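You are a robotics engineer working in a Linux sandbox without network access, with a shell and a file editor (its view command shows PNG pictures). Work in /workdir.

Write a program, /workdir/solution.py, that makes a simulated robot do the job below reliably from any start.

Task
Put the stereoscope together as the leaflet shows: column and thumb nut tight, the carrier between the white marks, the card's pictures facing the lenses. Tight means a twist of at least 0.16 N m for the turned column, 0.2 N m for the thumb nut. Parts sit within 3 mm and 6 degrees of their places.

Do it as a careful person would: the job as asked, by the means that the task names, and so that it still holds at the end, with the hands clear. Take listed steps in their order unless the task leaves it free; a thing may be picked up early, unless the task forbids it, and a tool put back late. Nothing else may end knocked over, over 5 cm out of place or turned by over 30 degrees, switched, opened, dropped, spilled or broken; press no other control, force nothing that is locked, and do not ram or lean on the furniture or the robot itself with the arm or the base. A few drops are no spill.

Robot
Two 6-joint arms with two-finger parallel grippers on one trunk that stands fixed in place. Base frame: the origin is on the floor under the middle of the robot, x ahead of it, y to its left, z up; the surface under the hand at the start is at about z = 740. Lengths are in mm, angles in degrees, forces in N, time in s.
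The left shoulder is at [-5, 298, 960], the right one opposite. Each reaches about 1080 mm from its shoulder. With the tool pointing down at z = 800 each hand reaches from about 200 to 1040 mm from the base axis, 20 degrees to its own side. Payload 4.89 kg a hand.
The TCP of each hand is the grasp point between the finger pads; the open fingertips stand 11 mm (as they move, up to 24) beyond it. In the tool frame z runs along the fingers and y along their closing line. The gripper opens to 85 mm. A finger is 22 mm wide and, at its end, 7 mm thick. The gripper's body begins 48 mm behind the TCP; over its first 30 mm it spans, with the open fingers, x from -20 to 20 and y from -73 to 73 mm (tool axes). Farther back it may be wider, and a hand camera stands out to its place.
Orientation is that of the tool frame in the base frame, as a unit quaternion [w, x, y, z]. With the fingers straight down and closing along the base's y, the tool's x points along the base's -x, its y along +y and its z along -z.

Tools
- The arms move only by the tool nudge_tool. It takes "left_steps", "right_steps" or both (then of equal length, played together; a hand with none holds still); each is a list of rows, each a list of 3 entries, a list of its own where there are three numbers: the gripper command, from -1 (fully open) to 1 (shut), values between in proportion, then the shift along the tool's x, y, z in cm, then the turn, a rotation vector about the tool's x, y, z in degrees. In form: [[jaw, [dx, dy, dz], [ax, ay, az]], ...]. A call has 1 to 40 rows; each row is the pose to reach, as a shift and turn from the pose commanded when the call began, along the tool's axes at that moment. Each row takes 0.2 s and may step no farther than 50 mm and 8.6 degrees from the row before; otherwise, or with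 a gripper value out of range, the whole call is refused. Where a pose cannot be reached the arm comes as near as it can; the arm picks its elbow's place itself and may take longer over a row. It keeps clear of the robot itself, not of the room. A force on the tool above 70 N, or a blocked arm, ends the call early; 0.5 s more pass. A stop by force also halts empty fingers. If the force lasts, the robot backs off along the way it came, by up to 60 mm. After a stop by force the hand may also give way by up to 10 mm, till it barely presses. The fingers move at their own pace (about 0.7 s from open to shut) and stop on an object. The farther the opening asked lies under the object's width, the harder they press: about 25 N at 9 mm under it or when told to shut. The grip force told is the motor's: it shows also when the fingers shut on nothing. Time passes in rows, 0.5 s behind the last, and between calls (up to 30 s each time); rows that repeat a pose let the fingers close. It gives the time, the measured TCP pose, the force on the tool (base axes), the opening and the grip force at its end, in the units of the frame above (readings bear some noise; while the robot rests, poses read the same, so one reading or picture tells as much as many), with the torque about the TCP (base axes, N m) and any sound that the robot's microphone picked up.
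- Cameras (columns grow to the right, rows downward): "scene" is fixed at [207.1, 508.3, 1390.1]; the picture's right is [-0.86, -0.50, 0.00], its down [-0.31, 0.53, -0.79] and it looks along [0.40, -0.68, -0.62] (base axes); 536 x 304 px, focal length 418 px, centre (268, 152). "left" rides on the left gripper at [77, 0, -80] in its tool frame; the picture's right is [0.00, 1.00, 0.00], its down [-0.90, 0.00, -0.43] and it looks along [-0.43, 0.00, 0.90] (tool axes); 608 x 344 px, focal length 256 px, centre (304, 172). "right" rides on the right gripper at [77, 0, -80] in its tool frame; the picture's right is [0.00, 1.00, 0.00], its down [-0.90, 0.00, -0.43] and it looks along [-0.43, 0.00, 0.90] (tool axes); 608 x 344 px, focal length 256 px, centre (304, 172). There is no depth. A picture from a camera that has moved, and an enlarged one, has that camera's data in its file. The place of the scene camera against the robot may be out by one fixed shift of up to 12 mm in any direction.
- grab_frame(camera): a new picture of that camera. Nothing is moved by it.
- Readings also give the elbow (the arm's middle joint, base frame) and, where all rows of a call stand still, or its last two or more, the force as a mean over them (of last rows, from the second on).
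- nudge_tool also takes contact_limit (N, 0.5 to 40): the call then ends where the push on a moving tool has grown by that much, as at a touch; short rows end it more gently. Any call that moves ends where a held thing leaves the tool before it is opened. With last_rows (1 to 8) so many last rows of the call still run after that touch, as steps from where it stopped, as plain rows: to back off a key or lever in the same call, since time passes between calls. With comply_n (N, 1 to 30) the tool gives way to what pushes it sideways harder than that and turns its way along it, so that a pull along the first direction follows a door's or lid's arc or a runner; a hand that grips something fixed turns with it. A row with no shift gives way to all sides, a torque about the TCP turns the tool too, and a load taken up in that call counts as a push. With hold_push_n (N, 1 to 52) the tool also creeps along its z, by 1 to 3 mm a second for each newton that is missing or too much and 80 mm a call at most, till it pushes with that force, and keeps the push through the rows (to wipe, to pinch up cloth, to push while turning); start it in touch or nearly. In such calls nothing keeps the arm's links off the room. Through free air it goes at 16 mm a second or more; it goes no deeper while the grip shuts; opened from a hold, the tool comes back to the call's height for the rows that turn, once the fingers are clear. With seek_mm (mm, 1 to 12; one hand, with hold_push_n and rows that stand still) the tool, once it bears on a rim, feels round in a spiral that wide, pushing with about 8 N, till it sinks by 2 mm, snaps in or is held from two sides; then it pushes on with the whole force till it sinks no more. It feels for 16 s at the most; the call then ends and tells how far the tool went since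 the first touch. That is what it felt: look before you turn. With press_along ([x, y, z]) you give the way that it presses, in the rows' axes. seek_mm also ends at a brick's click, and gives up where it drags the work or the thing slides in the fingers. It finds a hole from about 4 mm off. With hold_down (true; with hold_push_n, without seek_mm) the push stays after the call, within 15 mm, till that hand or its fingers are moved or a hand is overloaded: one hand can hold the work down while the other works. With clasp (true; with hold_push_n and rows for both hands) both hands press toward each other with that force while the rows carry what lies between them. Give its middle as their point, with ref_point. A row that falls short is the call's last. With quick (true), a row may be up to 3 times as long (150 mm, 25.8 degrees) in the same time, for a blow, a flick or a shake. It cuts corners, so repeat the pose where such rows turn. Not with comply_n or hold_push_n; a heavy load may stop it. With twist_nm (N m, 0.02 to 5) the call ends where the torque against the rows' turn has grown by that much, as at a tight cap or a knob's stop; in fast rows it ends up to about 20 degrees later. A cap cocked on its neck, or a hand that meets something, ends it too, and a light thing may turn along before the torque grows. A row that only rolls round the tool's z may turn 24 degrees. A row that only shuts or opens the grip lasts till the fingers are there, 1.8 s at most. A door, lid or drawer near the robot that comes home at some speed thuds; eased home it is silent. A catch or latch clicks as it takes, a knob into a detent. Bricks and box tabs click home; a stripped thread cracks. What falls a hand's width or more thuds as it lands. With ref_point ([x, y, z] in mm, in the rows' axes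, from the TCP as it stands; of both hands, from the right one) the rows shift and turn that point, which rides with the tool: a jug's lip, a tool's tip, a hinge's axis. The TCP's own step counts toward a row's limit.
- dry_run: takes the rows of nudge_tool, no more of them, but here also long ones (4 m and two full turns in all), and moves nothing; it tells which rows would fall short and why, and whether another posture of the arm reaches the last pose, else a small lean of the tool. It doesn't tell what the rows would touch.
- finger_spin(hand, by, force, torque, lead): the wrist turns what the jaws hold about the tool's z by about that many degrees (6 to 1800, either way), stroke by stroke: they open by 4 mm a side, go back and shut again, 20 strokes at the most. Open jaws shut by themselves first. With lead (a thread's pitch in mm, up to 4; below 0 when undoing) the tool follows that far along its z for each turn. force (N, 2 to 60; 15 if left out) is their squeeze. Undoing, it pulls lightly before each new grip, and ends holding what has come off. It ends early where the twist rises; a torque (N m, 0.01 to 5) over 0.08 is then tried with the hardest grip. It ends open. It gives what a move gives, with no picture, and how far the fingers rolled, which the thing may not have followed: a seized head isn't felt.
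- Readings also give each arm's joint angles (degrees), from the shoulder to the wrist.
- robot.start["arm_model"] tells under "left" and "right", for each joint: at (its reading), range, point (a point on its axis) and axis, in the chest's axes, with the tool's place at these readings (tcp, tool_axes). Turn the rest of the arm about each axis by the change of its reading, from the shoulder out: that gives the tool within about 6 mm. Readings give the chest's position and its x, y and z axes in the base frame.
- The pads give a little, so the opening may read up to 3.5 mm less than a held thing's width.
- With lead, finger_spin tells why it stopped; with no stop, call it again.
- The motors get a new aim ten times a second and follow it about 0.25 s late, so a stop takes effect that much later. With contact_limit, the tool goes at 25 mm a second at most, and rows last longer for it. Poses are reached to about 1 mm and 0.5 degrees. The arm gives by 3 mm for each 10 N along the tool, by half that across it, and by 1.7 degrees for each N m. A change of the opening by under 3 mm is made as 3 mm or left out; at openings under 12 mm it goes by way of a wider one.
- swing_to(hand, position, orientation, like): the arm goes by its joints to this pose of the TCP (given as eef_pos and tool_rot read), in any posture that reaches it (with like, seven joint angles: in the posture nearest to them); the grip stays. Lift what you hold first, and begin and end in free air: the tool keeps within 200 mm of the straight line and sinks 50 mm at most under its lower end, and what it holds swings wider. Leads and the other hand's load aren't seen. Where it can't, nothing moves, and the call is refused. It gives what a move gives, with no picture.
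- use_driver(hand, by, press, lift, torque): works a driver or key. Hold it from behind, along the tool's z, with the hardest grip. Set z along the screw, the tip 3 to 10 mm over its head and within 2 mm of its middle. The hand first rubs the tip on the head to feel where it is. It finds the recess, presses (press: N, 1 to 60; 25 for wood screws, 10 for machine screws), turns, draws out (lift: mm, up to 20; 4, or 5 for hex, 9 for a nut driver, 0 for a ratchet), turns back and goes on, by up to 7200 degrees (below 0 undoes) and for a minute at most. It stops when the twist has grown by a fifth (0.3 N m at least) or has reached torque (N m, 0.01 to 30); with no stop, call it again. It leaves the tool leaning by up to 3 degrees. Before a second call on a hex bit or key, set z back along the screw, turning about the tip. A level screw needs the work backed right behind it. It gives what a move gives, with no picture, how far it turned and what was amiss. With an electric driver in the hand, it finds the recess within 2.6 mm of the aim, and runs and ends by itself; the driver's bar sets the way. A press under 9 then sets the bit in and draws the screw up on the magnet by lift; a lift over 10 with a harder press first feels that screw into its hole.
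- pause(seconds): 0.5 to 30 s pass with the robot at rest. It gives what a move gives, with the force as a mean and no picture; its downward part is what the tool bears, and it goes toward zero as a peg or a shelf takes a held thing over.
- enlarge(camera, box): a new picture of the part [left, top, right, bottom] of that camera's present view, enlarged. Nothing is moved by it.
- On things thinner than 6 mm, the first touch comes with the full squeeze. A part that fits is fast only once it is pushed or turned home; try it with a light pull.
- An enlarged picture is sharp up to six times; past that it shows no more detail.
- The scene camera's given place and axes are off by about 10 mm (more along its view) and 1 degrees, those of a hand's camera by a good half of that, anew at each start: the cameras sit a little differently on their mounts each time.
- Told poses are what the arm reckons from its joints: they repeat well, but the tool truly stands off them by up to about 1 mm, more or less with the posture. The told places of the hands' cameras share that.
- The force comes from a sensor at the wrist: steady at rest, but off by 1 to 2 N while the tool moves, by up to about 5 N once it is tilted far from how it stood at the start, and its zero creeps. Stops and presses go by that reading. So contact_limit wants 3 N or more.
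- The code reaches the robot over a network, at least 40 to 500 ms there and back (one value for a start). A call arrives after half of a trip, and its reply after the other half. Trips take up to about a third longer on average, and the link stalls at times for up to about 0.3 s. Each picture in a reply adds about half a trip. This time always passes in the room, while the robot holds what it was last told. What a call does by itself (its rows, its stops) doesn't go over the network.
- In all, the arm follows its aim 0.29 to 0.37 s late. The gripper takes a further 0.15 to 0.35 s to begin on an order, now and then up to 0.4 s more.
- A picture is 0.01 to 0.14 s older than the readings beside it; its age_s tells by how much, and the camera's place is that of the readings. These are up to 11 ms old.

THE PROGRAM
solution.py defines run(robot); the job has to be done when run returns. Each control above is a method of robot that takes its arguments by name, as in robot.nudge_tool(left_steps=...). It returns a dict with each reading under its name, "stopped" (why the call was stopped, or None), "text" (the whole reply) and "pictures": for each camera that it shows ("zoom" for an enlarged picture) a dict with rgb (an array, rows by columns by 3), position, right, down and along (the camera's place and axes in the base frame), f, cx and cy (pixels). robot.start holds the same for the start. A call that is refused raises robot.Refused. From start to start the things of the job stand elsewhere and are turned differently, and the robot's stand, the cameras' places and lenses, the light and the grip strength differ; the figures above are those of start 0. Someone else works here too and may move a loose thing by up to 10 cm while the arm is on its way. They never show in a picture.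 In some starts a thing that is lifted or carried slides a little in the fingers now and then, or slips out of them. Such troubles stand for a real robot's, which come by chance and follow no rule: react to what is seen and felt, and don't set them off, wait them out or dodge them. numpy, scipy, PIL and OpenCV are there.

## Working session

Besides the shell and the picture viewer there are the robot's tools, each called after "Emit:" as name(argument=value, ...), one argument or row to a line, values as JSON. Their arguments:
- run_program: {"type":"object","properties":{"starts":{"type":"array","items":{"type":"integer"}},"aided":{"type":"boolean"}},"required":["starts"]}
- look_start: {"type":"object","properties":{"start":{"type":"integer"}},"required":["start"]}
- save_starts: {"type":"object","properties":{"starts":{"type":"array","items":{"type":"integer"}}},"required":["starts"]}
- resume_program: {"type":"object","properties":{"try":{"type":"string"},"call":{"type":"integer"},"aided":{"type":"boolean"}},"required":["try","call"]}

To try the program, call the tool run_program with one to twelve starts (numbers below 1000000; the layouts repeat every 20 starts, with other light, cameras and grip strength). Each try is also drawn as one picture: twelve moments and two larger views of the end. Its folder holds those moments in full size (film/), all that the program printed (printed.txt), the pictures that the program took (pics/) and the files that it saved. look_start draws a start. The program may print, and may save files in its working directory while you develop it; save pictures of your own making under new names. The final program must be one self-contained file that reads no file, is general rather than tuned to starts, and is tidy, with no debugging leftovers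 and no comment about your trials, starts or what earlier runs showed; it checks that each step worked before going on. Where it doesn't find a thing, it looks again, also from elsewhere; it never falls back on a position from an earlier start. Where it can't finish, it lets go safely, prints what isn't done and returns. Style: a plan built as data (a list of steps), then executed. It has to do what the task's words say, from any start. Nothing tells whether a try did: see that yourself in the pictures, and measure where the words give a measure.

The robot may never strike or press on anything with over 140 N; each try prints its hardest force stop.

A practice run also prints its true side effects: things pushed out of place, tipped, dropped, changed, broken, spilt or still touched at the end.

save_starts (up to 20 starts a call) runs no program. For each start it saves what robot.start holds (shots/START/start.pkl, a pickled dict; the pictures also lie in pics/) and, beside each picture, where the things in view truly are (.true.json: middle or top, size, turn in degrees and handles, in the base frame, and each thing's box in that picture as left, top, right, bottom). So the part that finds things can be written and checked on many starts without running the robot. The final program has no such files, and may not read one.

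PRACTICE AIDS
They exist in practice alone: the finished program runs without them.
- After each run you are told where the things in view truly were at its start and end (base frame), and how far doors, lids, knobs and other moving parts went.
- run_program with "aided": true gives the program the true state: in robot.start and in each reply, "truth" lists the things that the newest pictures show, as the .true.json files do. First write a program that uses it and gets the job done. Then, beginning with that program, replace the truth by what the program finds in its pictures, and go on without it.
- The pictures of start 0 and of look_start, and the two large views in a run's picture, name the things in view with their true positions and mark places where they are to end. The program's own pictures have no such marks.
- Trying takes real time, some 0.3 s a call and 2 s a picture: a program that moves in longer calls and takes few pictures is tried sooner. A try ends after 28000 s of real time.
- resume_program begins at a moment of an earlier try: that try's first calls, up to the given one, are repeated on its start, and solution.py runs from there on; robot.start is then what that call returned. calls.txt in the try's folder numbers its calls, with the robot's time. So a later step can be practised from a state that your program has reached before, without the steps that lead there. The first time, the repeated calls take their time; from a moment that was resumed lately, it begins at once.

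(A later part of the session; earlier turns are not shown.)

```bash
cd /workdir/dev/src; cat 20_vision.py
```

```text
# ----------------------------------------------------------------------------------------------------------------
# Pictures, and fitting shapes to their edges
# ----------------------------------------------------------------------------------------------------------------

CAMERA = frame((77, 0, -80), np.array([[0, 1, 0], [-0.9026, 0, -0.4306], [-0.4306, 0, 0.9026]]).T)
CAMERA[:3, :3] = Rotation.from_matrix(CAMERA[:3, :3]).as_matrix()
DEGREE = np.pi / 180


class Mount:
    """How a hand camera truly sits against its told place, and the hues that the table has in its pictures."""
    SPREAD = np.array([5.0, 4.0, 8.0, 0.6, 0.6, 0.6])

    def __init__(self):
        self.pose, self.table = np.eye(4), np.zeros(3)


class View:
    """A picture of a hand camera; screens are the bodies that may hide something in it.

    Emphasis tells how much the edges count that run down the picture, and those that run across it.
    """

    def __init__(self, picture, tcp, mount, screens=()):
        self.rgb, self.mount, self.screens = picture['rgb'], mount, list(screens)
        self.emphasis = np.ones(2)
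        axes = Rotation.from_matrix(np.c_[picture['right'], picture['down'], picture['along']]).as_matrix()
        self.tool = frame(tcp, axes @ CAMERA[:3, :3].T)
        self.told = self.tool @ CAMERA
        self.f, self.centre = picture['f'], np.array([picture['cx'], picture['cy']]) - 0.5
        self.size = np.array(self.rgb.shape[1::-1])
        red, green, blue = np.moveaxis(self.rgb.astype(np.float32), 2, 0)
        self.tones = np.dstack([(red + green + blue) / 3, red - green, green - blue])

    @property
    def pose(self):
        return self.told @ self.mount.pose

    def from_tool(self, emphasis=(1, 1)):
        """The same view in the tool's frame, for things that ride with the tool."""
        view, back = copy.copy(self), inv(self.tool)
        view.told, view.tool, view.emphasis = CAMERA, np.eye(4), np.array(emphasis)
        view.screens = [replace(body, pose=back @ body.pose) for body in self.screens]
        return view

    def without(self, body):
        view = copy.copy(self)
        view.screens = [screen for screen in self.screens if screen is not body]
        return view

    def pixels(self, points):
        local = apply(inv(self.pose), points)
        return self.centre + self.f * local[..., :2] / np.maximum(local[..., 2:], 1e-3)

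    def holds(self, pixels, margin=0):
        return ((pixels >= margin) & (pixels <= self.size - 1 - margin)).all(-1)

    def hidden(self, points, owner=None):
        return hidden(points, self.pose[:3, 3], [body for body in self.screens if body is not owner])

    def worth(self, known=()):
        """How much each pixel tells: nothing on a finger or on the outline of a known body, little if it looks far."""
        columns, rows = np.meshgrid(*[np.arange(n) for n in self.size])
        rays = unit(np.dstack([columns - self.centre[0], rows - self.centre[1], np.full(rows.shape, self.f)]))
        worth = (np.maximum(0, -rays @ self.pose[2, :3]) ** 3).astype(np.float32)
        for piece in self.screens[-1].shape.pieces:
            corners = np.clip(self.pixels(apply(self.screens[-1].pose, piece.points)), -5000, 5000)
            cv2.fillConvexPoly(worth, cv2.convexHull(corners.astype(np.int32)), 0)
        worth = cv2.erode(worth, np.ones((7, 7)), borderValue=0)
        for trace in (Trace(self, body, 1.0) for body in known):
            for pixel in np.rint(trace.pixels).astype(int).tolist() if trace.count else ():
                cv2.circle(worth, pixel, round(max(2, 1.5 * trace.scale)), 0, -1)
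        return worth


def sample(image, pixels):
    flat = pixels.reshape(len(pixels), -1, 2).astype(np.float32)
    values = cv2.remap(image, flat[..., 0], flat[..., 1], cv2.INTER_LINEAR, borderMode=cv2.BORDER_REPLICATE)
    return values.reshape(pixels.shape[:-1] + image.shape[2:])


class Trace:
    """The picture's edges across one body's outline in one view, and how the outline moves with the poses."""
    STEPS, PEAKS = 24, 4

    def __init__(self, view, body, reach):
        to_camera = inv(view.pose) @ body.pose
        at, along, index, contour = body.shape.outline(inv(to_camera)[:3, 3])
        local, tangent = apply(to_camera, at), along @ to_camera[:3, :3].T
        depth = np.maximum(local[:, 2:], 1e-3)
        pixels = view.centre + view.f * local[:, :2] / depth
        course = tangent[:, :2] - local[:, :2] / depth * tangent[:, 2:]
        keep = view.holds(pixels, 4) & (norm(course, axis=1) > 0.2)
        keep[keep] = ~view.hidden(apply(body.pose, at[keep]), body)
        self.count = int(keep.sum())
        if not self.count:
            return
        at, local, depth, course = at[keep], local[keep], depth[keep], course[keep]
        self.index, self.contour, self.pixels = index[keep], contour[keep], pixels[keep]
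        self.weight = np.minimum(norm(course, axis=1), 1) * np.where(self.contour, 1.0, 0.5)
        self.scale = view.f / float(np.median(depth))
        course = unit(course)
        self.normal = np.c_[-course[:, 1], course[:, 0]]
        self.weight *= self.normal ** 2 @ view.emphasis
        lever = np.c_[self.normal, -(self.normal * local[:, :2] / depth).sum(1)] * view.f / depth / self.scale
        self.by_mount = -np.c_[lever, np.cross(local, lever) * DEGREE]
        lever = lever @ to_camera[:3, :3]
        self.by_pose = np.c_[lever, np.cross(at, lever) * DEGREE]
        self._find_edges(view, course, reach)

    def _find_edges(self, view, course, reach):
        step = max(0.5, reach * self.scale / self.STEPS)
        steps = np.arange(-self.STEPS - 4, self.STEPS + 5) * step
        aside = np.array([-1, -0.5, 0, 0.5, 1]) * np.clip(0.7 * self.scale, 1.5, 5)
        tones = cv2.GaussianBlur(view.tones, (0, 0), step / 2) if step > 1 else view.tones
        grid = (self.pixels[:, None, None] + steps[:, None, None] * self.normal[:, None, None]
                + aside[:, None] * course[:, None, None])
        profile = sample(tones, grid).mean(2)
        width = max(1.0, 1.0 / step)
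        slope = ndimage.gaussian_filter1d(profile, width, axis=1, order=1) * width * 2.5
        level = ndimage.uniform_filter1d(profile[..., 0], 9, axis=1) + 25
        strength = np.sqrt((slope ** 2) @ np.array([1.0, 2.0, 2.0])) / level
        before, middle, after = strength[:, 3:-5], strength[:, 4:-4], strength[:, 5:-3]
        self.step = step / self.scale
        self.response = middle / (middle + 0.15)
        peaks = np.where((middle > before) & (middle >= after), middle, 0)
        best = np.argsort(-peaks, 1)[:, :self.PEAKS]
        before, middle, after, peaks = (np.take_along_axis(a, best, 1) for a in (before, middle, after, peaks))
        fine = np.clip(0.5 * (before - after) / np.minimum(before - 2 * middle + after, -1e-6), -0.5, 0.5)
        self.offsets = (best - self.STEPS + fine) * self.step
        self.strengths = peaks ** 2 / (peaks ** 2 + 0.12 ** 2)

    def match(self, moved, tolerance):
        """For an outline moved by so much: each point's distance from its edge, and how far to trust that."""
        misses = self.offsets - moved[:, None]
        likely = self.strengths * np.exp(-0.5 * (misses / tolerance) ** 2)
        total = likely.sum(1)
        return (likely * misses).sum(1) / (total + 1e-9), self.weight * np.minimum(total, 1)


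def outer(spread, axes):
    """The stiffness that holds a pose within a spread, which is given along and about other axes than its own."""
    change = np.zeros((6, 6))
    change[:3, :3] = change[3:, 3:] = axes[:3, :3]
    change[:3, 3:] = np.cross(axes[:3, 3], axes[:3, :3].T).T * DEGREE
    return change.T @ np.diag(1 / np.array(spread, float) ** 2) @ change


@dataclass
class Guess:
    """A body to be fitted to its views. It lies within spread of its present pose, along and about the given axes."""
    body: Body
    views: list
    spread: tuple
    axes: np.ndarray = None

    def __post_init__(self):
        self.pose = self.body.pose.copy()
        self.axes = frame(self.body.middle) if self.axes is None else self.axes
        self.stiffness = outer(self.spread, inv(self.axes) @ self.pose)

    def search(self, reach, swing, freedoms=(0, 1, 5)):
        """Moves the body to the best place on a grid of shifts and one turn, numbered as in spread."""
        traces = [t for t in (Trace(view, self.body, 1.6 * reach) for view in self.views) if t.count]
        shifts = np.linspace(-reach, reach, 21)
        swings = np.linspace(-swing, swing, 11) if swing else [0]
        combinations = list(itertools.product(*[shifts] * (len(freedoms) - 1), swings))
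        grid = np.zeros((len(combinations), 6))
        grid[:, freedoms] = combinations
        axes = inv(self.body.pose) @ self.axes
        turns = grid[:, 3:] @ axes[:3, :3].T
        moves = np.c_[grid[:, :3] @ axes[:3, :3].T + np.cross(axes[:3, 3], turns) * DEGREE, turns]
        scores = -1e-6 * (grid ** 2).sum(1)
        for t in traces:
            some = np.arange(0, t.count, 1 + t.count // 200)
            places = np.clip(np.rint(moves @ t.by_pose[some].T / t.step).astype(int) + t.STEPS, 0, 2 * t.STEPS)
            scores += t.response[some, places] @ t.weight[some] * t.count / len(some)
        self.body.pose = self.body.pose @ axes @ from_vector(grid[scores.argmax()]) @ inv(axes)


def fit(guesses, reaches=(3.0, 1.5, 1.0), mount=None):
    """Fits bodies, and a camera's mount if one is given, to the edges in their views.

    Returns for each body the share of its outline that lies on edges.
    """
    free = [g.body for g in guesses] + ([mount] if mount else [])
    priors = [g.pose for g in guesses] + ([np.eye(4)] if mount else [])
    stiffness = block_diag(*[g.stiffness for g in guesses], *([np.diag(mount.SPREAD ** -2)] if mount else []))
    for reach in reaches:
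        traces = [(k, Trace(view, g.body, reach)) for k, g in enumerate(guesses) for view in g.views]
        traces = [(k, t) for k, t in traces if t.count]
        strain = np.concatenate([to_vector(inv(prior) @ thing.pose) for prior, thing in zip(priors, free)])
        change = np.zeros(len(strain))
        for narrowing in (0.6, 0.45, 0.35, 0.25, 0.2, 0.2):
            matrix, pull = stiffness.copy(), -stiffness @ (strain + change)
            for k, t in traces:
                columns = np.r_[6 * k:6 * k + 6, 6 * len(guesses):len(strain)]
                slopes = np.c_[t.by_pose, t.by_mount] if mount else t.by_pose
                misses, trust = t.match(slopes @ change[columns], max(reach * narrowing, 0.7 / t.scale))
                weighed = slopes.T * trust / (0.6 ** 2 + (1.5 / t.scale) ** 2)
                matrix[np.ix_(columns, columns)] += weighed @ slopes
                pull[columns] += weighed @ misses
            change += np.linalg.solve(matrix, pull)
        for k, thing in enumerate(free):
            thing.pose = thing.pose @ from_vector(change[6 * k:6 * k + 6])
    return [edge_share(g.body, g.views) for g in guesses]


def edge_share(body, views):
    """The share of a body's visible outline that lies on edges of the pictures."""
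    traces = [t for t in (Trace(view, body, 1.0) for view in views) if t.count]
    found = sum(t.match(np.zeros(t.count), max(0.5, 1.0 / t.scale))[1].sum() for t in traces)
    return float(found / (sum(t.weight.sum() for t in traces) + 5))


def locate(body, views, spread, reach=6.0):
    """Fits a body that is expected within reach of its pose; returns the share of its outline that was found."""
    guess = Guess(body, views, spread)
    share, near = fit([guess], (2.0, 1.2, 0.8))[0], body.pose
    if reach > 3:
        looks_round = TURNS.get(body.kind, 1) > 2 and abs(body.pose[2, 2]) > 0.9
        guess.search(reach, 0 if looks_round else min(10.0, reach / body.shape.radius / DEGREE))
        farther = fit([guess], (2.0, 1.2, 0.8))[0] if max(gap(near, body.pose)) > 0.5 else 0.0
        if farther > share + 0.02:
            return farther
    body.pose = near
    return share


def hues(rgb):
    """Red over green, green over blue and brightness, as logarithms."""
    red, green, blue = np.moveaxis(np.log(np.asarray(rgb, float) + 8), -1, 0)
    return np.stack([red - green, green - blue, (red + green + blue) / 3], -1)


def skin_hues(body, some, view):
    """Which of some points of a body's skin the view shows, and their hues against the table's."""
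    normals = body.shape.skin_normals[some] @ body.pose[:3, :3].T
    points, eye = apply(body.pose, body.shape.skin[some]) + 0.3 * normals, view.pose[:3, 3]
    pixels = view.pixels(points)
    seen = view.holds(pixels) & ((unit(eye - points) * normals).sum(1) > 0.3)
    seen[seen] = ~(view.hidden(points[seen], body) | hidden(points[seen], eye, [body]))
    return seen, hues(sample(view.rgb, np.clip(pixels, 0, view.size))[seen]) - view.mount.table


def colour_share(body, views):
    """How well the views show a body's colours at its pose, from 0 to 1; each of its main materials counts alike."""
    some = np.random.default_rng(0).permutation(len(body.shape.skin))[:300]
    some = some[np.isin(body.shape.skin_materials[some], list(COLOURS))]
    materials = body.shape.skin_materials[some]
    means, spreads = np.array([COLOURS[material] for material in materials]).transpose(1, 0, 2)
    matches, counts = np.zeros(len(some)), np.zeros(len(some))
    for view in views:
        seen, found = skin_hues(body, some, view)
        matches[seen] += np.exp(-0.25 * (((found - means[seen]) / spreads[seen]) ** 2).sum(1))
        counts += seen
    groups = [materials == m for m in set(materials) if counts[materials == m].sum() > 0.08 * counts.sum()]
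    return float(np.mean([matches[group].sum() / counts[group].sum() for group in groups])) if groups else 0.0


def facing(card, views):
    """Which way the card's pictures face: above zero toward its -x, as they should, and zero if no face shows.

    The back is plain; the pictures have a light sky over a dark sea.
    """
    (x, y, z), votes = card.shape.skin.T, 0.0
    for view, side in itertools.product(views, SIDES):
        (low, sea), (high, sky) = (skin_hues(card, (x * side > 0.7) & (abs(y) < 75) & (abs(z - height) < 6), view)
                                   for height in (24, 47))
        shown = min(low.mean(), high.mean())
        if shown > 0.25:
            votes -= side * shown * np.clip((np.median(sky[:, 2]) - np.median(sea[:, 2])) / 0.38 - 1, -1, 1)
    return votes
```

```bash
cd /workdir/dev/src; cat 25_hand.py 30_search.py
```

```text
# ----------------------------------------------------------------------------------------------------------------
# The gripper and the arm
# ----------------------------------------------------------------------------------------------------------------

WIDEST = 85.0
DOWN = turn(y=180)
STICKING = np.array([0.6, 0.6, 0.6, 0.3, 0.3, 0.4])


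def fingertip(opening):
    """How far the fingertips stand beyond the TCP."""
    return 11 + 0.955 * (np.sqrt(57.15 ** 2 - (opening / 2 - 5.1) ** 2) - 43.2)


def pad_shape(opening):
    half, tip = opening / 2 + 0.1, fingertip(opening)
    profile = [(10.85, tip - 37), (10.85, tip - 3), (9.95, tip - 0.9), (7.85, tip)]
    pads = [Piece([(a * x, side * y, z) for a in SIDES for y in (half, half + 6.8) for x, z in profile], 'pad')
            for side in SIDES]
    return Shape(pads, spacing=1.0)


@functools.cache
def finger_shape(opening):
    """The fingers and their links, as far as they block the camera's view."""
    half, tip = opening / 2, fingertip(opening)
    pieces = []
    for side in SIDES:
        pieces += [box(11.5, (side * (half - 0.3), side * (half + 8)), (tip - 38, tip + 0.7), 'pad'),
                   box(8.5, (side * (half + 7), side * (half + 15)), (tip - 38, tip - 4), 'pad'),
                   Piece([(a * x, side * y, z) for a in SIDES for x, y, z in (
                       (15, half, tip - 38), (15, half + 17, tip - 34), (15, half + 36, tip - 42),
                       (15, 76, -66), (20, half, tip - 44), (20, 5, -78))], 'pad')]
    return Shape(pieces, spacing=50)


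def row_of_balls(a, b, radius, count):
    return np.c_[np.linspace(a, b, count), np.full(count, radius)]


@functools.cache
def hand_balls(opening):
    """Balls (x, y, z, radius) in the tool frame that cover the gripper and its camera."""
    half, tip = opening / 2, fingertip(opening)
    knuckle = (half + 26, tip - 44)
    rows = [row_of_balls((x, half + y, tip - (1 if abs(x) < 9 else 2)), (x, half + y, tip - 36), 1, 11)
            for x in (-10, -7, -3.5, 0, 3.5, 7, 10) for y in (1, 6)]
    rows += [row_of_balls((x, half + 10, tip - 9), (x, half + 10, tip - 37), 4, 6) for x in (-3.5, 3.5)]
    rows += [row_of_balls((x, half + 8, tip - 43), (x, *knuckle), 7, 3) for x in (-8, 0, 8)]
    rows += [row_of_balls((x, *knuckle), (x, 60 + opening / 20, -64), 8, 5) for x in (-7, 7)]
    rows += [row_of_balls((x, half + 8, tip - 46), (x, 13, -75), 7, 5) for x in (-13, 0, 13)]
    rows += [[(0, 0, -63, 15), (0, 18, -63, 15), (0, 25, -85, 20), (0, 50, -78, 14), (-40, 12, -90, 20),
              (-40, 12, -110, 20), (90, 5, -92, 22), (62, 0, -110, 12), (0, 0, -135, 45), (0, 0, -175, 45)]]
    balls = np.vstack(rows)
    return np.vstack([balls, balls * (1, -1, 1, 1)])


def placed(pose, balls):
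    return np.c_[apply(pose, balls[:, :3]), balls[:, 3]]


class Trouble(Exception):
    """A step did not go as it should."""


@dataclass
class Load:
    """A part in a hand: where it came from, what the tool bore without it, its pose in the hand (grip),
    and how it last showed there in a picture (seen, share).
    """
    body: Body
    hold: Hold
    origin: np.ndarray
    free: float
    grip: np.ndarray
    seen: np.ndarray = None
    share: float = 0.0


class Link:
    """The robot and its newest readings."""

    def __init__(self, robot):
        self.robot, self.readings = robot, dict(robot.start)

    def call(self, control, **arguments):
        try:
            reply = getattr(self.robot, control)(**arguments)
        except self.robot.Refused as refusal:
            raise Trouble(f'{control} was refused: {refusal}') from refusal
        self.readings.update(reply)
        return reply


class Arm:
    """One arm with its gripper and its camera."""
    UPPER, FORE, SIDEWAYS, WRIST, TOOL = 425.0, 392.2, 134.0, 100.0, 242.0
    ROLL = 168.0

    def __init__(self, link, side):
        self.link, self.side, self.mount = link, side, Mount()
        self.mirror = np.array([1, -1 if side == 'left' else 1, 1])
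        self.base = np.add(link.readings['chest position'], link.readings['arm_model'][side]['point'][0])
        self.aim, self.commanded = WIDEST, self.pose
        self.load, self.pads = None, []
        view = self._view(link.readings['pictures'][side], [])
        self.mount.table, self.first_view = np.median(hues(view.rgb[view.worth() > 0.5]), 0), view

    @property
    def pose(self):
        w, x, y, z = self.link.readings[self.side + '_tool_rot']
        return frame(self.link.readings[self.side + '_eef_pos'], Rotation.from_quat([x, y, z, w]).as_matrix())

    @property
    def opening(self):
        return float(np.clip(self.link.readings[self.side + '_opening'], 0, WIDEST + 0.5))

    @property
    def twist(self):
        """The torque that works against a clockwise turn of a tool that points down."""
        return self.link.readings[self.side + '_ft_torque'][2]

    @property
    def cargo(self):
        """Points of what the hand holds, as balls in the tool frame."""
        return np.zeros((0, 4)) if self.load is None else self.load.body.balls(self.load.grip)

    @property
    def pinch(self):
        """In the tool frame: the middle of the pads, with z pointing the way that a held thing would slide."""
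        return shift(z=fingertip(self.opening) - 6) @ turn(y=heading(-self.pose[2, [2, 0]]))

    def weigh(self):
        """The downward force on the tool at rest."""
        return -self.link.call('pause', seconds=0.8)[self.side + '_mean force'][2]

    def holds(self):
        """Whether the fingers still stand apart as on their load."""
        return self.opening > max(0.9, self.load.hold.width - 8)

    def height_over(self, seat):
        if not self.holds():
            raise Trouble(f'the {self.load.body.kind} has slipped out of the fingers')
        return (self.pose @ self.load.grip)[2, 3] - seat[2, 3]

    def _wrist(self, position, z):
        """The wrist's middle, the normal of the arm's plane and the last link but one, as on a right arm."""
        z = z * self.mirror
        wrist = (position - self.base) * self.mirror - self.TOOL * z
        bearing = np.arctan2(wrist[1], wrist[0]) - np.arcsin(self.SIDEWAYS / max(norm(wrist[:2]), self.SIDEWAYS))
        inward = np.array([-np.sin(bearing), np.cos(bearing), 0])
        return wrist, inward, unit(np.cross(z, inward))

    def roll(self, pose):
        """The last joint's angle at a pose."""
        link = self._wrist(pose[:3, 3], pose[:3, 2])[2]
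        x, z = pose[:3, 0] * self.mirror, pose[:3, 2] * self.mirror
        return float(np.degrees(np.arctan2(np.cross(-link, x) @ z, -link @ x)))

    def rolled(self, position, z, roll):
        """The pose with that position, tool axis and angle of the last joint."""
        link = self._wrist(position, z)[2]
        x = -(link * np.cos(roll * DEGREE) + np.cross(z * self.mirror, link) * np.sin(roll * DEGREE)) * self.mirror
        return frame(position, np.c_[x, np.cross(z, x), z])

    def links(self, pose):
        """Balls that cover the arm at a pose, or None where the pose is beyond its joints."""
        wrist, inward, link = self._wrist(pose[:3, 3], pose[:3, 2])
        z, ahead = pose[:3, 2] * self.mirror, np.cross(inward, UP)
        joint = wrist - self.WRIST * link - (self.SIDEWAYS - 7) * inward
        along, span = joint @ ahead, np.hypot(joint @ ahead, joint[2])
        if not (240 < span < 806 and along > 130 and abs(z @ inward) < 0.94 and abs(self.roll(pose)) < self.ROLL):
            return None
        lean = np.arctan2(along, joint[2]) - np.arccos(
            (self.UPPER ** 2 + span ** 2 - self.FORE ** 2) / (2 * self.UPPER * span))
        elbow = self.UPPER * (np.sin(lean) * ahead + np.cos(lean) * UP) + 7 * inward
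        if not -55 < heading((link @ ahead, link[2])) + heading((joint[2] - elbow[2], along - elbow @ ahead)) < 200:
            return None
        balls = np.vstack([row_of_balls(138 * inward, elbow + 131 * inward, 60, 7),
                           row_of_balls(elbow, elbow + 65 * inward, 62, 2), row_of_balls(elbow, joint, 46, 8),
                           row_of_balls(joint - 8 * inward, joint + 127 * inward - 15 * link, 50, 4),
                           row_of_balls(wrist - 55 * link, wrist, 48, 2),
                           row_of_balls(wrist - 15 * z, wrist + 45 * z, 50, 2)])
        return np.c_[balls[:, :3] * self.mirror + self.base, balls[:, 3]]

    def bulk(self, pose):
        """Large balls round the arm and its hand, which the other arm keeps out of."""
        hand, links = placed(pose, np.array([(0, 0, -30, 80), (60, 0, -90, 60), (0, 0, -150, 50)])), self.links(pose)
        return hand if links is None else np.vstack([hand, links])

    def swing(self, a, b, step=44.0, swing=7.0):
        """Poses from a (left out) to b along a line, on which the last joint turns evenly."""
        rolls = self.roll(a), self.roll(b)
        rough = norm(b[:3, 3] - a[:3, 3]) / step, abs(rolls[1] - rolls[0]) / swing, gap(a, b)[1] / swing
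        for count in itertools.count(int(max(1, *np.ceil(rough)))):
            shares = np.arange(1, count + 1) / count
            poses = [self.rolled(a[:3, 3] + (b[:3, 3] - a[:3, 3]) * s, unit(a[:3, 2] + (b[:3, 2] - a[:3, 2]) * s),
                                 rolls[0] + (rolls[1] - rolls[0]) * s) for s in shares]
            if count > 150 or all(gap(p, q)[1] < swing + 1 for p, q in zip([a] + poses, poses)):
                return poses

    def play(self, poses, opening=None, **options):
        """Takes the tool through the poses, one to a row; returns the last reply."""
        self.aim = self.aim if opening is None else float(np.clip(opening, 0, WIDEST))
        poses = list(poses)
        while True:
            moves = [to_vector(inv(self.commanded) @ pose) for pose in poses[:40]]
            moves = list(itertools.takewhile(lambda v: norm(v[3:]) < 165, moves))
            reply = self.send(moves, **options)
            if not reply['stopped'] and 'hold_push_n' not in options:
                miss = to_vector(inv(poses[len(moves) - 1]) @ self.pose)
                self.commanded = self.pose @ inv(from_vector(np.clip(0.65 * miss, -STICKING, STICKING)))
            poses = poses[len(moves):]
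            if reply['stopped'] or not poses:
                return reply

    def send(self, moves, **options):
        """One call of rows, each a shift and a rotation vector from the commanded pose."""
        rows = [[1 - 2 * self.aim / WIDEST, (v[:3] / 10).tolist(), v[3:].tolist()] for v in np.array(moves, float)]
        reply = self.link.call('nudge_tool', **{self.side + '_steps': rows}, **options)
        sunk = 0 if reply['stopped'] else 0.45 * options.get('hold_push_n', 0)
        self.commanded = self.pose @ shift(z=sunk)
        return reply

    def move(self, poses, **options):
        """Plays the poses; it is an error if anything stops the tool on its way."""
        stopped = self.play(poses, **options)['stopped']
        if stopped:
            raise Trouble(f'the {self.side} arm was stopped ({stopped})')

    def settle(self, goal, point=np.eye(4)):
        """Corrects the pose until a point that rides with the tool is where the goal puts it."""
        for _ in range(2):
            distance, twist = gap(self.pose @ point, goal @ point)
            if distance < 0.5 and twist < 0.6:
                break
            self.move([shift(1.5, 1.5, 1.5) @ goal] * 2 + [goal] * 2)

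    def set_fingers(self, opening):
        self.aim, commanded = opening, self.commanded
        self.send([np.zeros(6)])
        self.commanded = commanded

    def picture(self, screens, points=None):
        """A new view, enlarged to the given points if there are any."""
        if points is None:
            picture = self.link.call('grab_frame', camera=self.side)['pictures'][self.side]
        else:
            picture = self.link.call('enlarge', camera=self.side, box=self._window(points))['pictures']['zoom']
        return self._view(picture, screens)

    def _view(self, picture, screens):
        view = View(picture, self.pose[:3, 3], self.mount, screens)
        view.screens.append(Body(finger_shape(round(self.opening)), view.tool))
        return view

    def _window(self, points):
        whole = self.link.robot.start['pictures'][self.side]
        size = np.array(whole['rgb'].shape[1::-1])
        local = apply(inv(self.pose @ CAMERA @ self.mount.pose), points)
        pixels = np.clip((whole['cx'], whole['cy']) + whole['f'] * local[:, :2] / np.maximum(local[:, 2:], 20), 0, size)
        half = size / 2 * np.clip(((np.ptp(pixels, axis=0) + 8) / size).max(), 1 / 6, 0.9)
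        middle = np.clip((pixels.min(0) + pixels.max(0)) / 2, half, size - half)
        return np.rint(np.r_[middle - half, middle + half]).astype(int).tolist()


# ----------------------------------------------------------------------------------------------------------------
# Searching the table for a shape
# ----------------------------------------------------------------------------------------------------------------

STANDING = (5, 5, 0.6, 0.15, 0.15, 5)
LEANING = (5, 5, 0.8, 2, 2, 5)
MOUNTED = (5, 5, 1.0, 0.5, 0.5, 5)
FREE = (5, 5, 5, 4, 4, 5)


@functools.cache
def rests(kind):
    """The poses in which a part can rest on the floor of its frame, over the origin; the upright one is first."""
    shape = SHAPES[kind]
    planes, poses = ConvexHull(shape.corners).equations, []
    for down in [-UP] + [np.array(way, float) for way in FALLS.get(kind, ())]:
        heights = -(planes[:, :3] @ shape.middle + planes[:, 3])
        normal = planes[np.argmax(planes[:, :3] @ down / heights), :3] if down[2] >= 0 else down
        pose = frame(axes=Rotation.align_vectors([-UP], [normal])[0].as_matrix())
        poses.append(shift(*-apply(pose, shape.middle)[:2], -apply(pose, shape.corners)[:, 2].min()) @ pose)
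    return poses


@functools.cache
def postures(kind):
    """A part's rests, followed by the poses that it takes when it is propped up at one side or another."""
    corners, poses = SHAPES[kind].corners, list(rests(kind))
    for rest, way in itertools.product(rests(kind), np.array([X, Y, np.negative(X), np.negative(Y)])):
        step = min(17.0, 22 / np.ptp(apply(rest, corners) @ way) / DEGREE)
        for tilt in np.arange(step, min(36.0, 4.5 * step), step):
            pose = turn(*np.cross(way, UP) * tilt) @ rest
            poses.append(raised(pose, -apply(pose, corners)[:, 2].min()))
    return poses


@functools.cache
def floors(kind):
    """Where the floor lies in a part's frame, for each way in which it can rest."""
    return np.array([likeness @ inv(rest) for rest in rests(kind) for likeness in likenesses(kind)])


def floor_under(kind, pose):
    """The most level of the floors on which a part could rest at a pose."""
    return pose @ floors(kind)[np.argmax(floors(kind)[:, :3, 2] @ pose[2, :3])]


def is_askew(kind, pose):
    return angle(floor_under(kind, pose)[:3, 2], UP) > 6


@functools.cache
def levels(kind):
    """The heights at which a part usually stands: on the table, in the holder and at its place."""
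    return np.array([TABLE] + [TABLE + slot[2] for slot in SLOTS.get(kind, ())]
                    + [seat_height(name) for name in STEPS if name.split()[0] == kind])


def straightened(kind, pose):
    """A part's pose, made a resting one on a usual level as far as it differs only a little from that."""
    if is_askew(kind, pose):
        return pose
    floor = floor_under(kind, pose)
    height = max(floor[2, 3], TABLE)
    level = levels(kind)[np.argmin(abs(levels(kind) - height))]
    return levelled(floor, level if abs(level - height) < 3.2 else height) @ inv(floor) @ pose


def standing(body):
    """How far the pose of a loose thing may differ from the expected one."""
    if is_askew(body.kind, body.pose):
        return FREE
    return LEANING if body.kind in SLOTS or body.pose[2, 2] < 0.99 else STANDING


@functools.cache
def stencil(kind, posture):
    """Points on the level edges that a resting part shows from above, and the headings of the edges there."""
    pose, rows = postures(kind)[posture], []
    for eye in circle(190, 400, sides=8):
        at, along, _, contour = SHAPES[kind].outline(apply(inv(pose), eye))
        at, along = apply(pose, at), along @ pose[:3, :3].T
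        weight = np.where(contour, 1, 0.3) * (1 - along[:, 2] ** 2) ** 2 * (at[:, 2] < Scan.LAYER * (Scan.LAYERS - 1))
        rows.append(np.c_[at, np.arctan2(along[:, 1], along[:, 0]) / DEGREE, weight])
    rows = np.vstack(rows)
    rows = rows[np.lexsort((rows[:, 1], rows[:, 0], rows[:, 2].round()))]
    shares = np.cumsum(rows[:, 4]) / rows[:, 4].sum()
    return rows[np.searchsorted(shares, (np.arange(130) + 0.5) / 130), :4]


class Scan:
    """The level edges in the space over a stretch of the table, gathered from views; known bodies are left out."""
    CELL, LAYER, LAYERS, HEADINGS, RIM = 3.0, 4.0, 31, 8, 80

    def __init__(self, views, low=(270, -740), high=(1130, 330), floor=TABLE, known=()):
        self.low, self.floor = np.array(low, float), floor
        self.size = tuple(np.ceil((high - self.low) / self.CELL).astype(int).tolist())
        self.edges = np.zeros((self.LAYERS, self.size[1], self.size[0]), np.complex64)
        seen, self.maps = np.full(self.edges.shape, 0.15, np.float32), {}
        for view in views:
            image = np.dstack([cv2.GaussianBlur(view.tones, (0, 0), 0.9), view.worth(known)])
            lens = np.array([[view.f, 0, view.centre[0]], [0, view.f, view.centre[1]], [0, 0, 1]])
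            for layer in range(self.LAYERS):
                plane = inv(view.pose) @ shift(*self.low, floor + layer * self.LAYER)
                warp = lens @ (plane[:3, [0, 1, 3]] * (self.CELL, self.CELL, 1))
                flat = cv2.warpPerspective(image, warp, self.size, flags=cv2.INTER_LINEAR | cv2.WARP_INVERSE_MAP)
                dx, dy = (cv2.Sobel(flat, -1, *way, scale=0.25) for way in ((1, 0), (0, 1)))
                xx, yy, xy = (cv2.transform(a * b, np.float32([[1, 2, 2, 0]])) for a, b in ((dx, dx), (dy, dy), (dx, dy)))
                worth = cv2.erode(flat[..., 3].copy(), None)
                gain = worth / (xx + yy + (0.12 * (flat[..., 0] + 25)) ** 2)
                self.edges[layer].real += (yy - xx) * gain
                self.edges[layer].imag -= 2 * xy * gain
                seen[layer] += worth
        self.edges /= seen

    def along(self, layer, way):
        """How clearly an edge runs along one of the headings in each cell of a layer, with a rim of empty cells."""
        if (layer, way) not in self.maps:
            response = (self.edges[layer] * np.exp(-2j * np.pi * way / self.HEADINGS)).real
            self.maps[layer, way] = np.pad(np.rint(100 * response).astype(np.int8), self.RIM)
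        return self.maps[layer, way]

    def wall(self):
        """The y of the wall on the right, from the long edge at its foot; None if there is no such edge."""
        xs, ys = (self.low[i] + self.CELL * np.arange(self.size[i]) for i in (0, 1))
        clearness = self.edges[0].real[:, (xs > 380) & (xs < 900)].mean(1) * (ys < -480)
        return ys[clearness.argmax()] if clearness.max() > 0.2 else None

    def places(self, kind, posture=0):
        """A resting part where it matches the edges, as (score, body), the best first."""
        points, rest = stencil(kind, posture), postures(kind)[posture]
        span = 60 if kind == 'leaflet' else 360 / (TURNS.get(kind, 1) if abs(rest[2, 2]) > 0.999 else 1)
        count = 1 if span < 45 else int(np.ceil(span * DEGREE * min(140, SHAPES[kind].radius) / 5))
        best, yaws = np.full(self.size[::-1], -1, np.int16), np.zeros(self.size[::-1])
        for yaw in (np.arange(count) / count - 0.5) * span:
            cells = np.rint(apply(turn(z=yaw), points[:, :3]) / (self.CELL, self.CELL, self.LAYER)).astype(int)
            ways = np.rint((points[:, 3] + yaw) * self.HEADINGS / 180).astype(int) % self.HEADINGS
            score = np.zeros_like(best)
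            for (x, y, layer), way in zip((cells + (self.RIM, self.RIM, 0)).tolist(), ways.tolist()):
                score += self.along(layer, way)[y:y + self.size[1], x:x + self.size[0]]
            yaws[score > best] = yaw
            np.maximum(best, score, out=best)
        rows, columns = np.nonzero((best == ndimage.maximum_filter(best, 9)) & (best > 0))
        for i in np.argsort(-best[rows, columns])[:300]:
            cell = rows[i], columns[i]
            place = shift(*(self.low + self.CELL * np.array(cell[::-1])), self.floor) @ turn(z=yaws[cell])
            yield best[cell] / (100 * len(points)), Body(SHAPES[kind], place @ rest, kind)


def reversed_pose(body):
    """The body's pose if it were the other way round in the same place."""
    over = turn(x=180) if body.kind in ('nut', 'lens') else turn(z=180)
    return body.pose @ shift(*body.shape.middle) @ over @ shift(*-body.shape.middle)


def overlap(a, b):
    """Whether two bodies take up the same space, rather than just touch."""
    if norm(a.middle - b.middle) > a.shape.radius + b.shape.radius:
        return False
    return norm(a.middle - b.middle) < 8 or any(
        np.mean(x.shape.distance(apply(inv(x.pose) @ y.pose, y.shape.sparse)) < -0.5) > 0.08 for x, y in ((a, b), (b, a)))


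@dataclass
class Find:
    """A body as fitted to views, and how well its edges and its colours agree with them."""
    body: Body
    edges: float = 0.0
    colours: float = 0.0

    @property
    def rating(self):
        return self.edges + self.colours

    @property
    def rank(self):
        return self.likely, self.edges + 0.35 * self.colours

    @property
    def likely(self):
        return (self.edges > 0.42 and self.colours > 0.3) or (self.edges > 0.68 and self.colours > 0.1)

    @property
    def sure(self):
        return self.edges > 0.54 and self.colours > 0.42


def examine(body, views, spread, reach=5.0, bias=0.1):
    """Fits a copy of the body to the views; if its two ends differ, it is turned round where that wins by the bias."""
    views, finds = [view.without(body) for view in views], []
    mistakable = body.kind in ('rail', 'hood', 'nut') or (body.kind == 'lens' and body.pose[2, 2] < 0.5)
    for pose in [body.pose] + ([reversed_pose(body)] if mistakable else []):
        trial = replace(body, pose=pose)
        finds.append(Find(trial, locate(trial, views, spread, reach), colour_share(trial, views)))
    find = finds[-1] if finds[-1].rating > finds[0].rating + bias else finds[0]
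    if body.kind == 'card' and facing(find.body, views) < -3 * bias:
        find.body.pose = reversed_pose(find.body)
    return find


def candidates(streams, views, allowed, count=3):
    """The most promising of the bodies that scans suggest."""
    places = heapq.merge(*streams, key=lambda place: -place[0])
    places = list(itertools.islice((place for place in places if allowed(place[1])), 7 * count))
    places = [place for place in places if place[0] > places[0][0] - 0.15]
    yield from (body for _, body in sorted(places, key=lambda p: -p[0] - 0.4 * colour_share(p[1], views))[:count])


def best_find(bodies, views, allowed, bias=0.0, eager=True):
    """Examines bodies one by one. If eager it stops at the first that is sure; else it works on the best ones."""
    finds = []
    for body in filter(allowed, bodies):
        find = examine(body, views, standing(body), 15 if body.kind == 'leaflet' else 5, bias)
        finds += [find] if allowed(find.body) else []
        if eager and finds and finds[-1].sure:
            break
    for find in [] if eager else sorted(finds, key=lambda f: -f.rating)[:3]:
        while not any(other.sure for other in finds):
            tilts = [replace(find.body, pose=find.body.pose @ shift(*find.body.shape.middle) @ turn(*way)
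                             @ shift(*-find.body.shape.middle)) for way in np.vstack([np.zeros(3), circle(4, 0, sides=4)])]
            better = max((examine(body, views, FREE, 5, 0.1) for body in tilts), key=lambda f: f.rating)
            if better.rating < find.rating + 0.02 or not allowed(better.body):
                break
            finds.append(find := better)
    return max(finds, key=lambda f: f.rank, default=Find(None))
```

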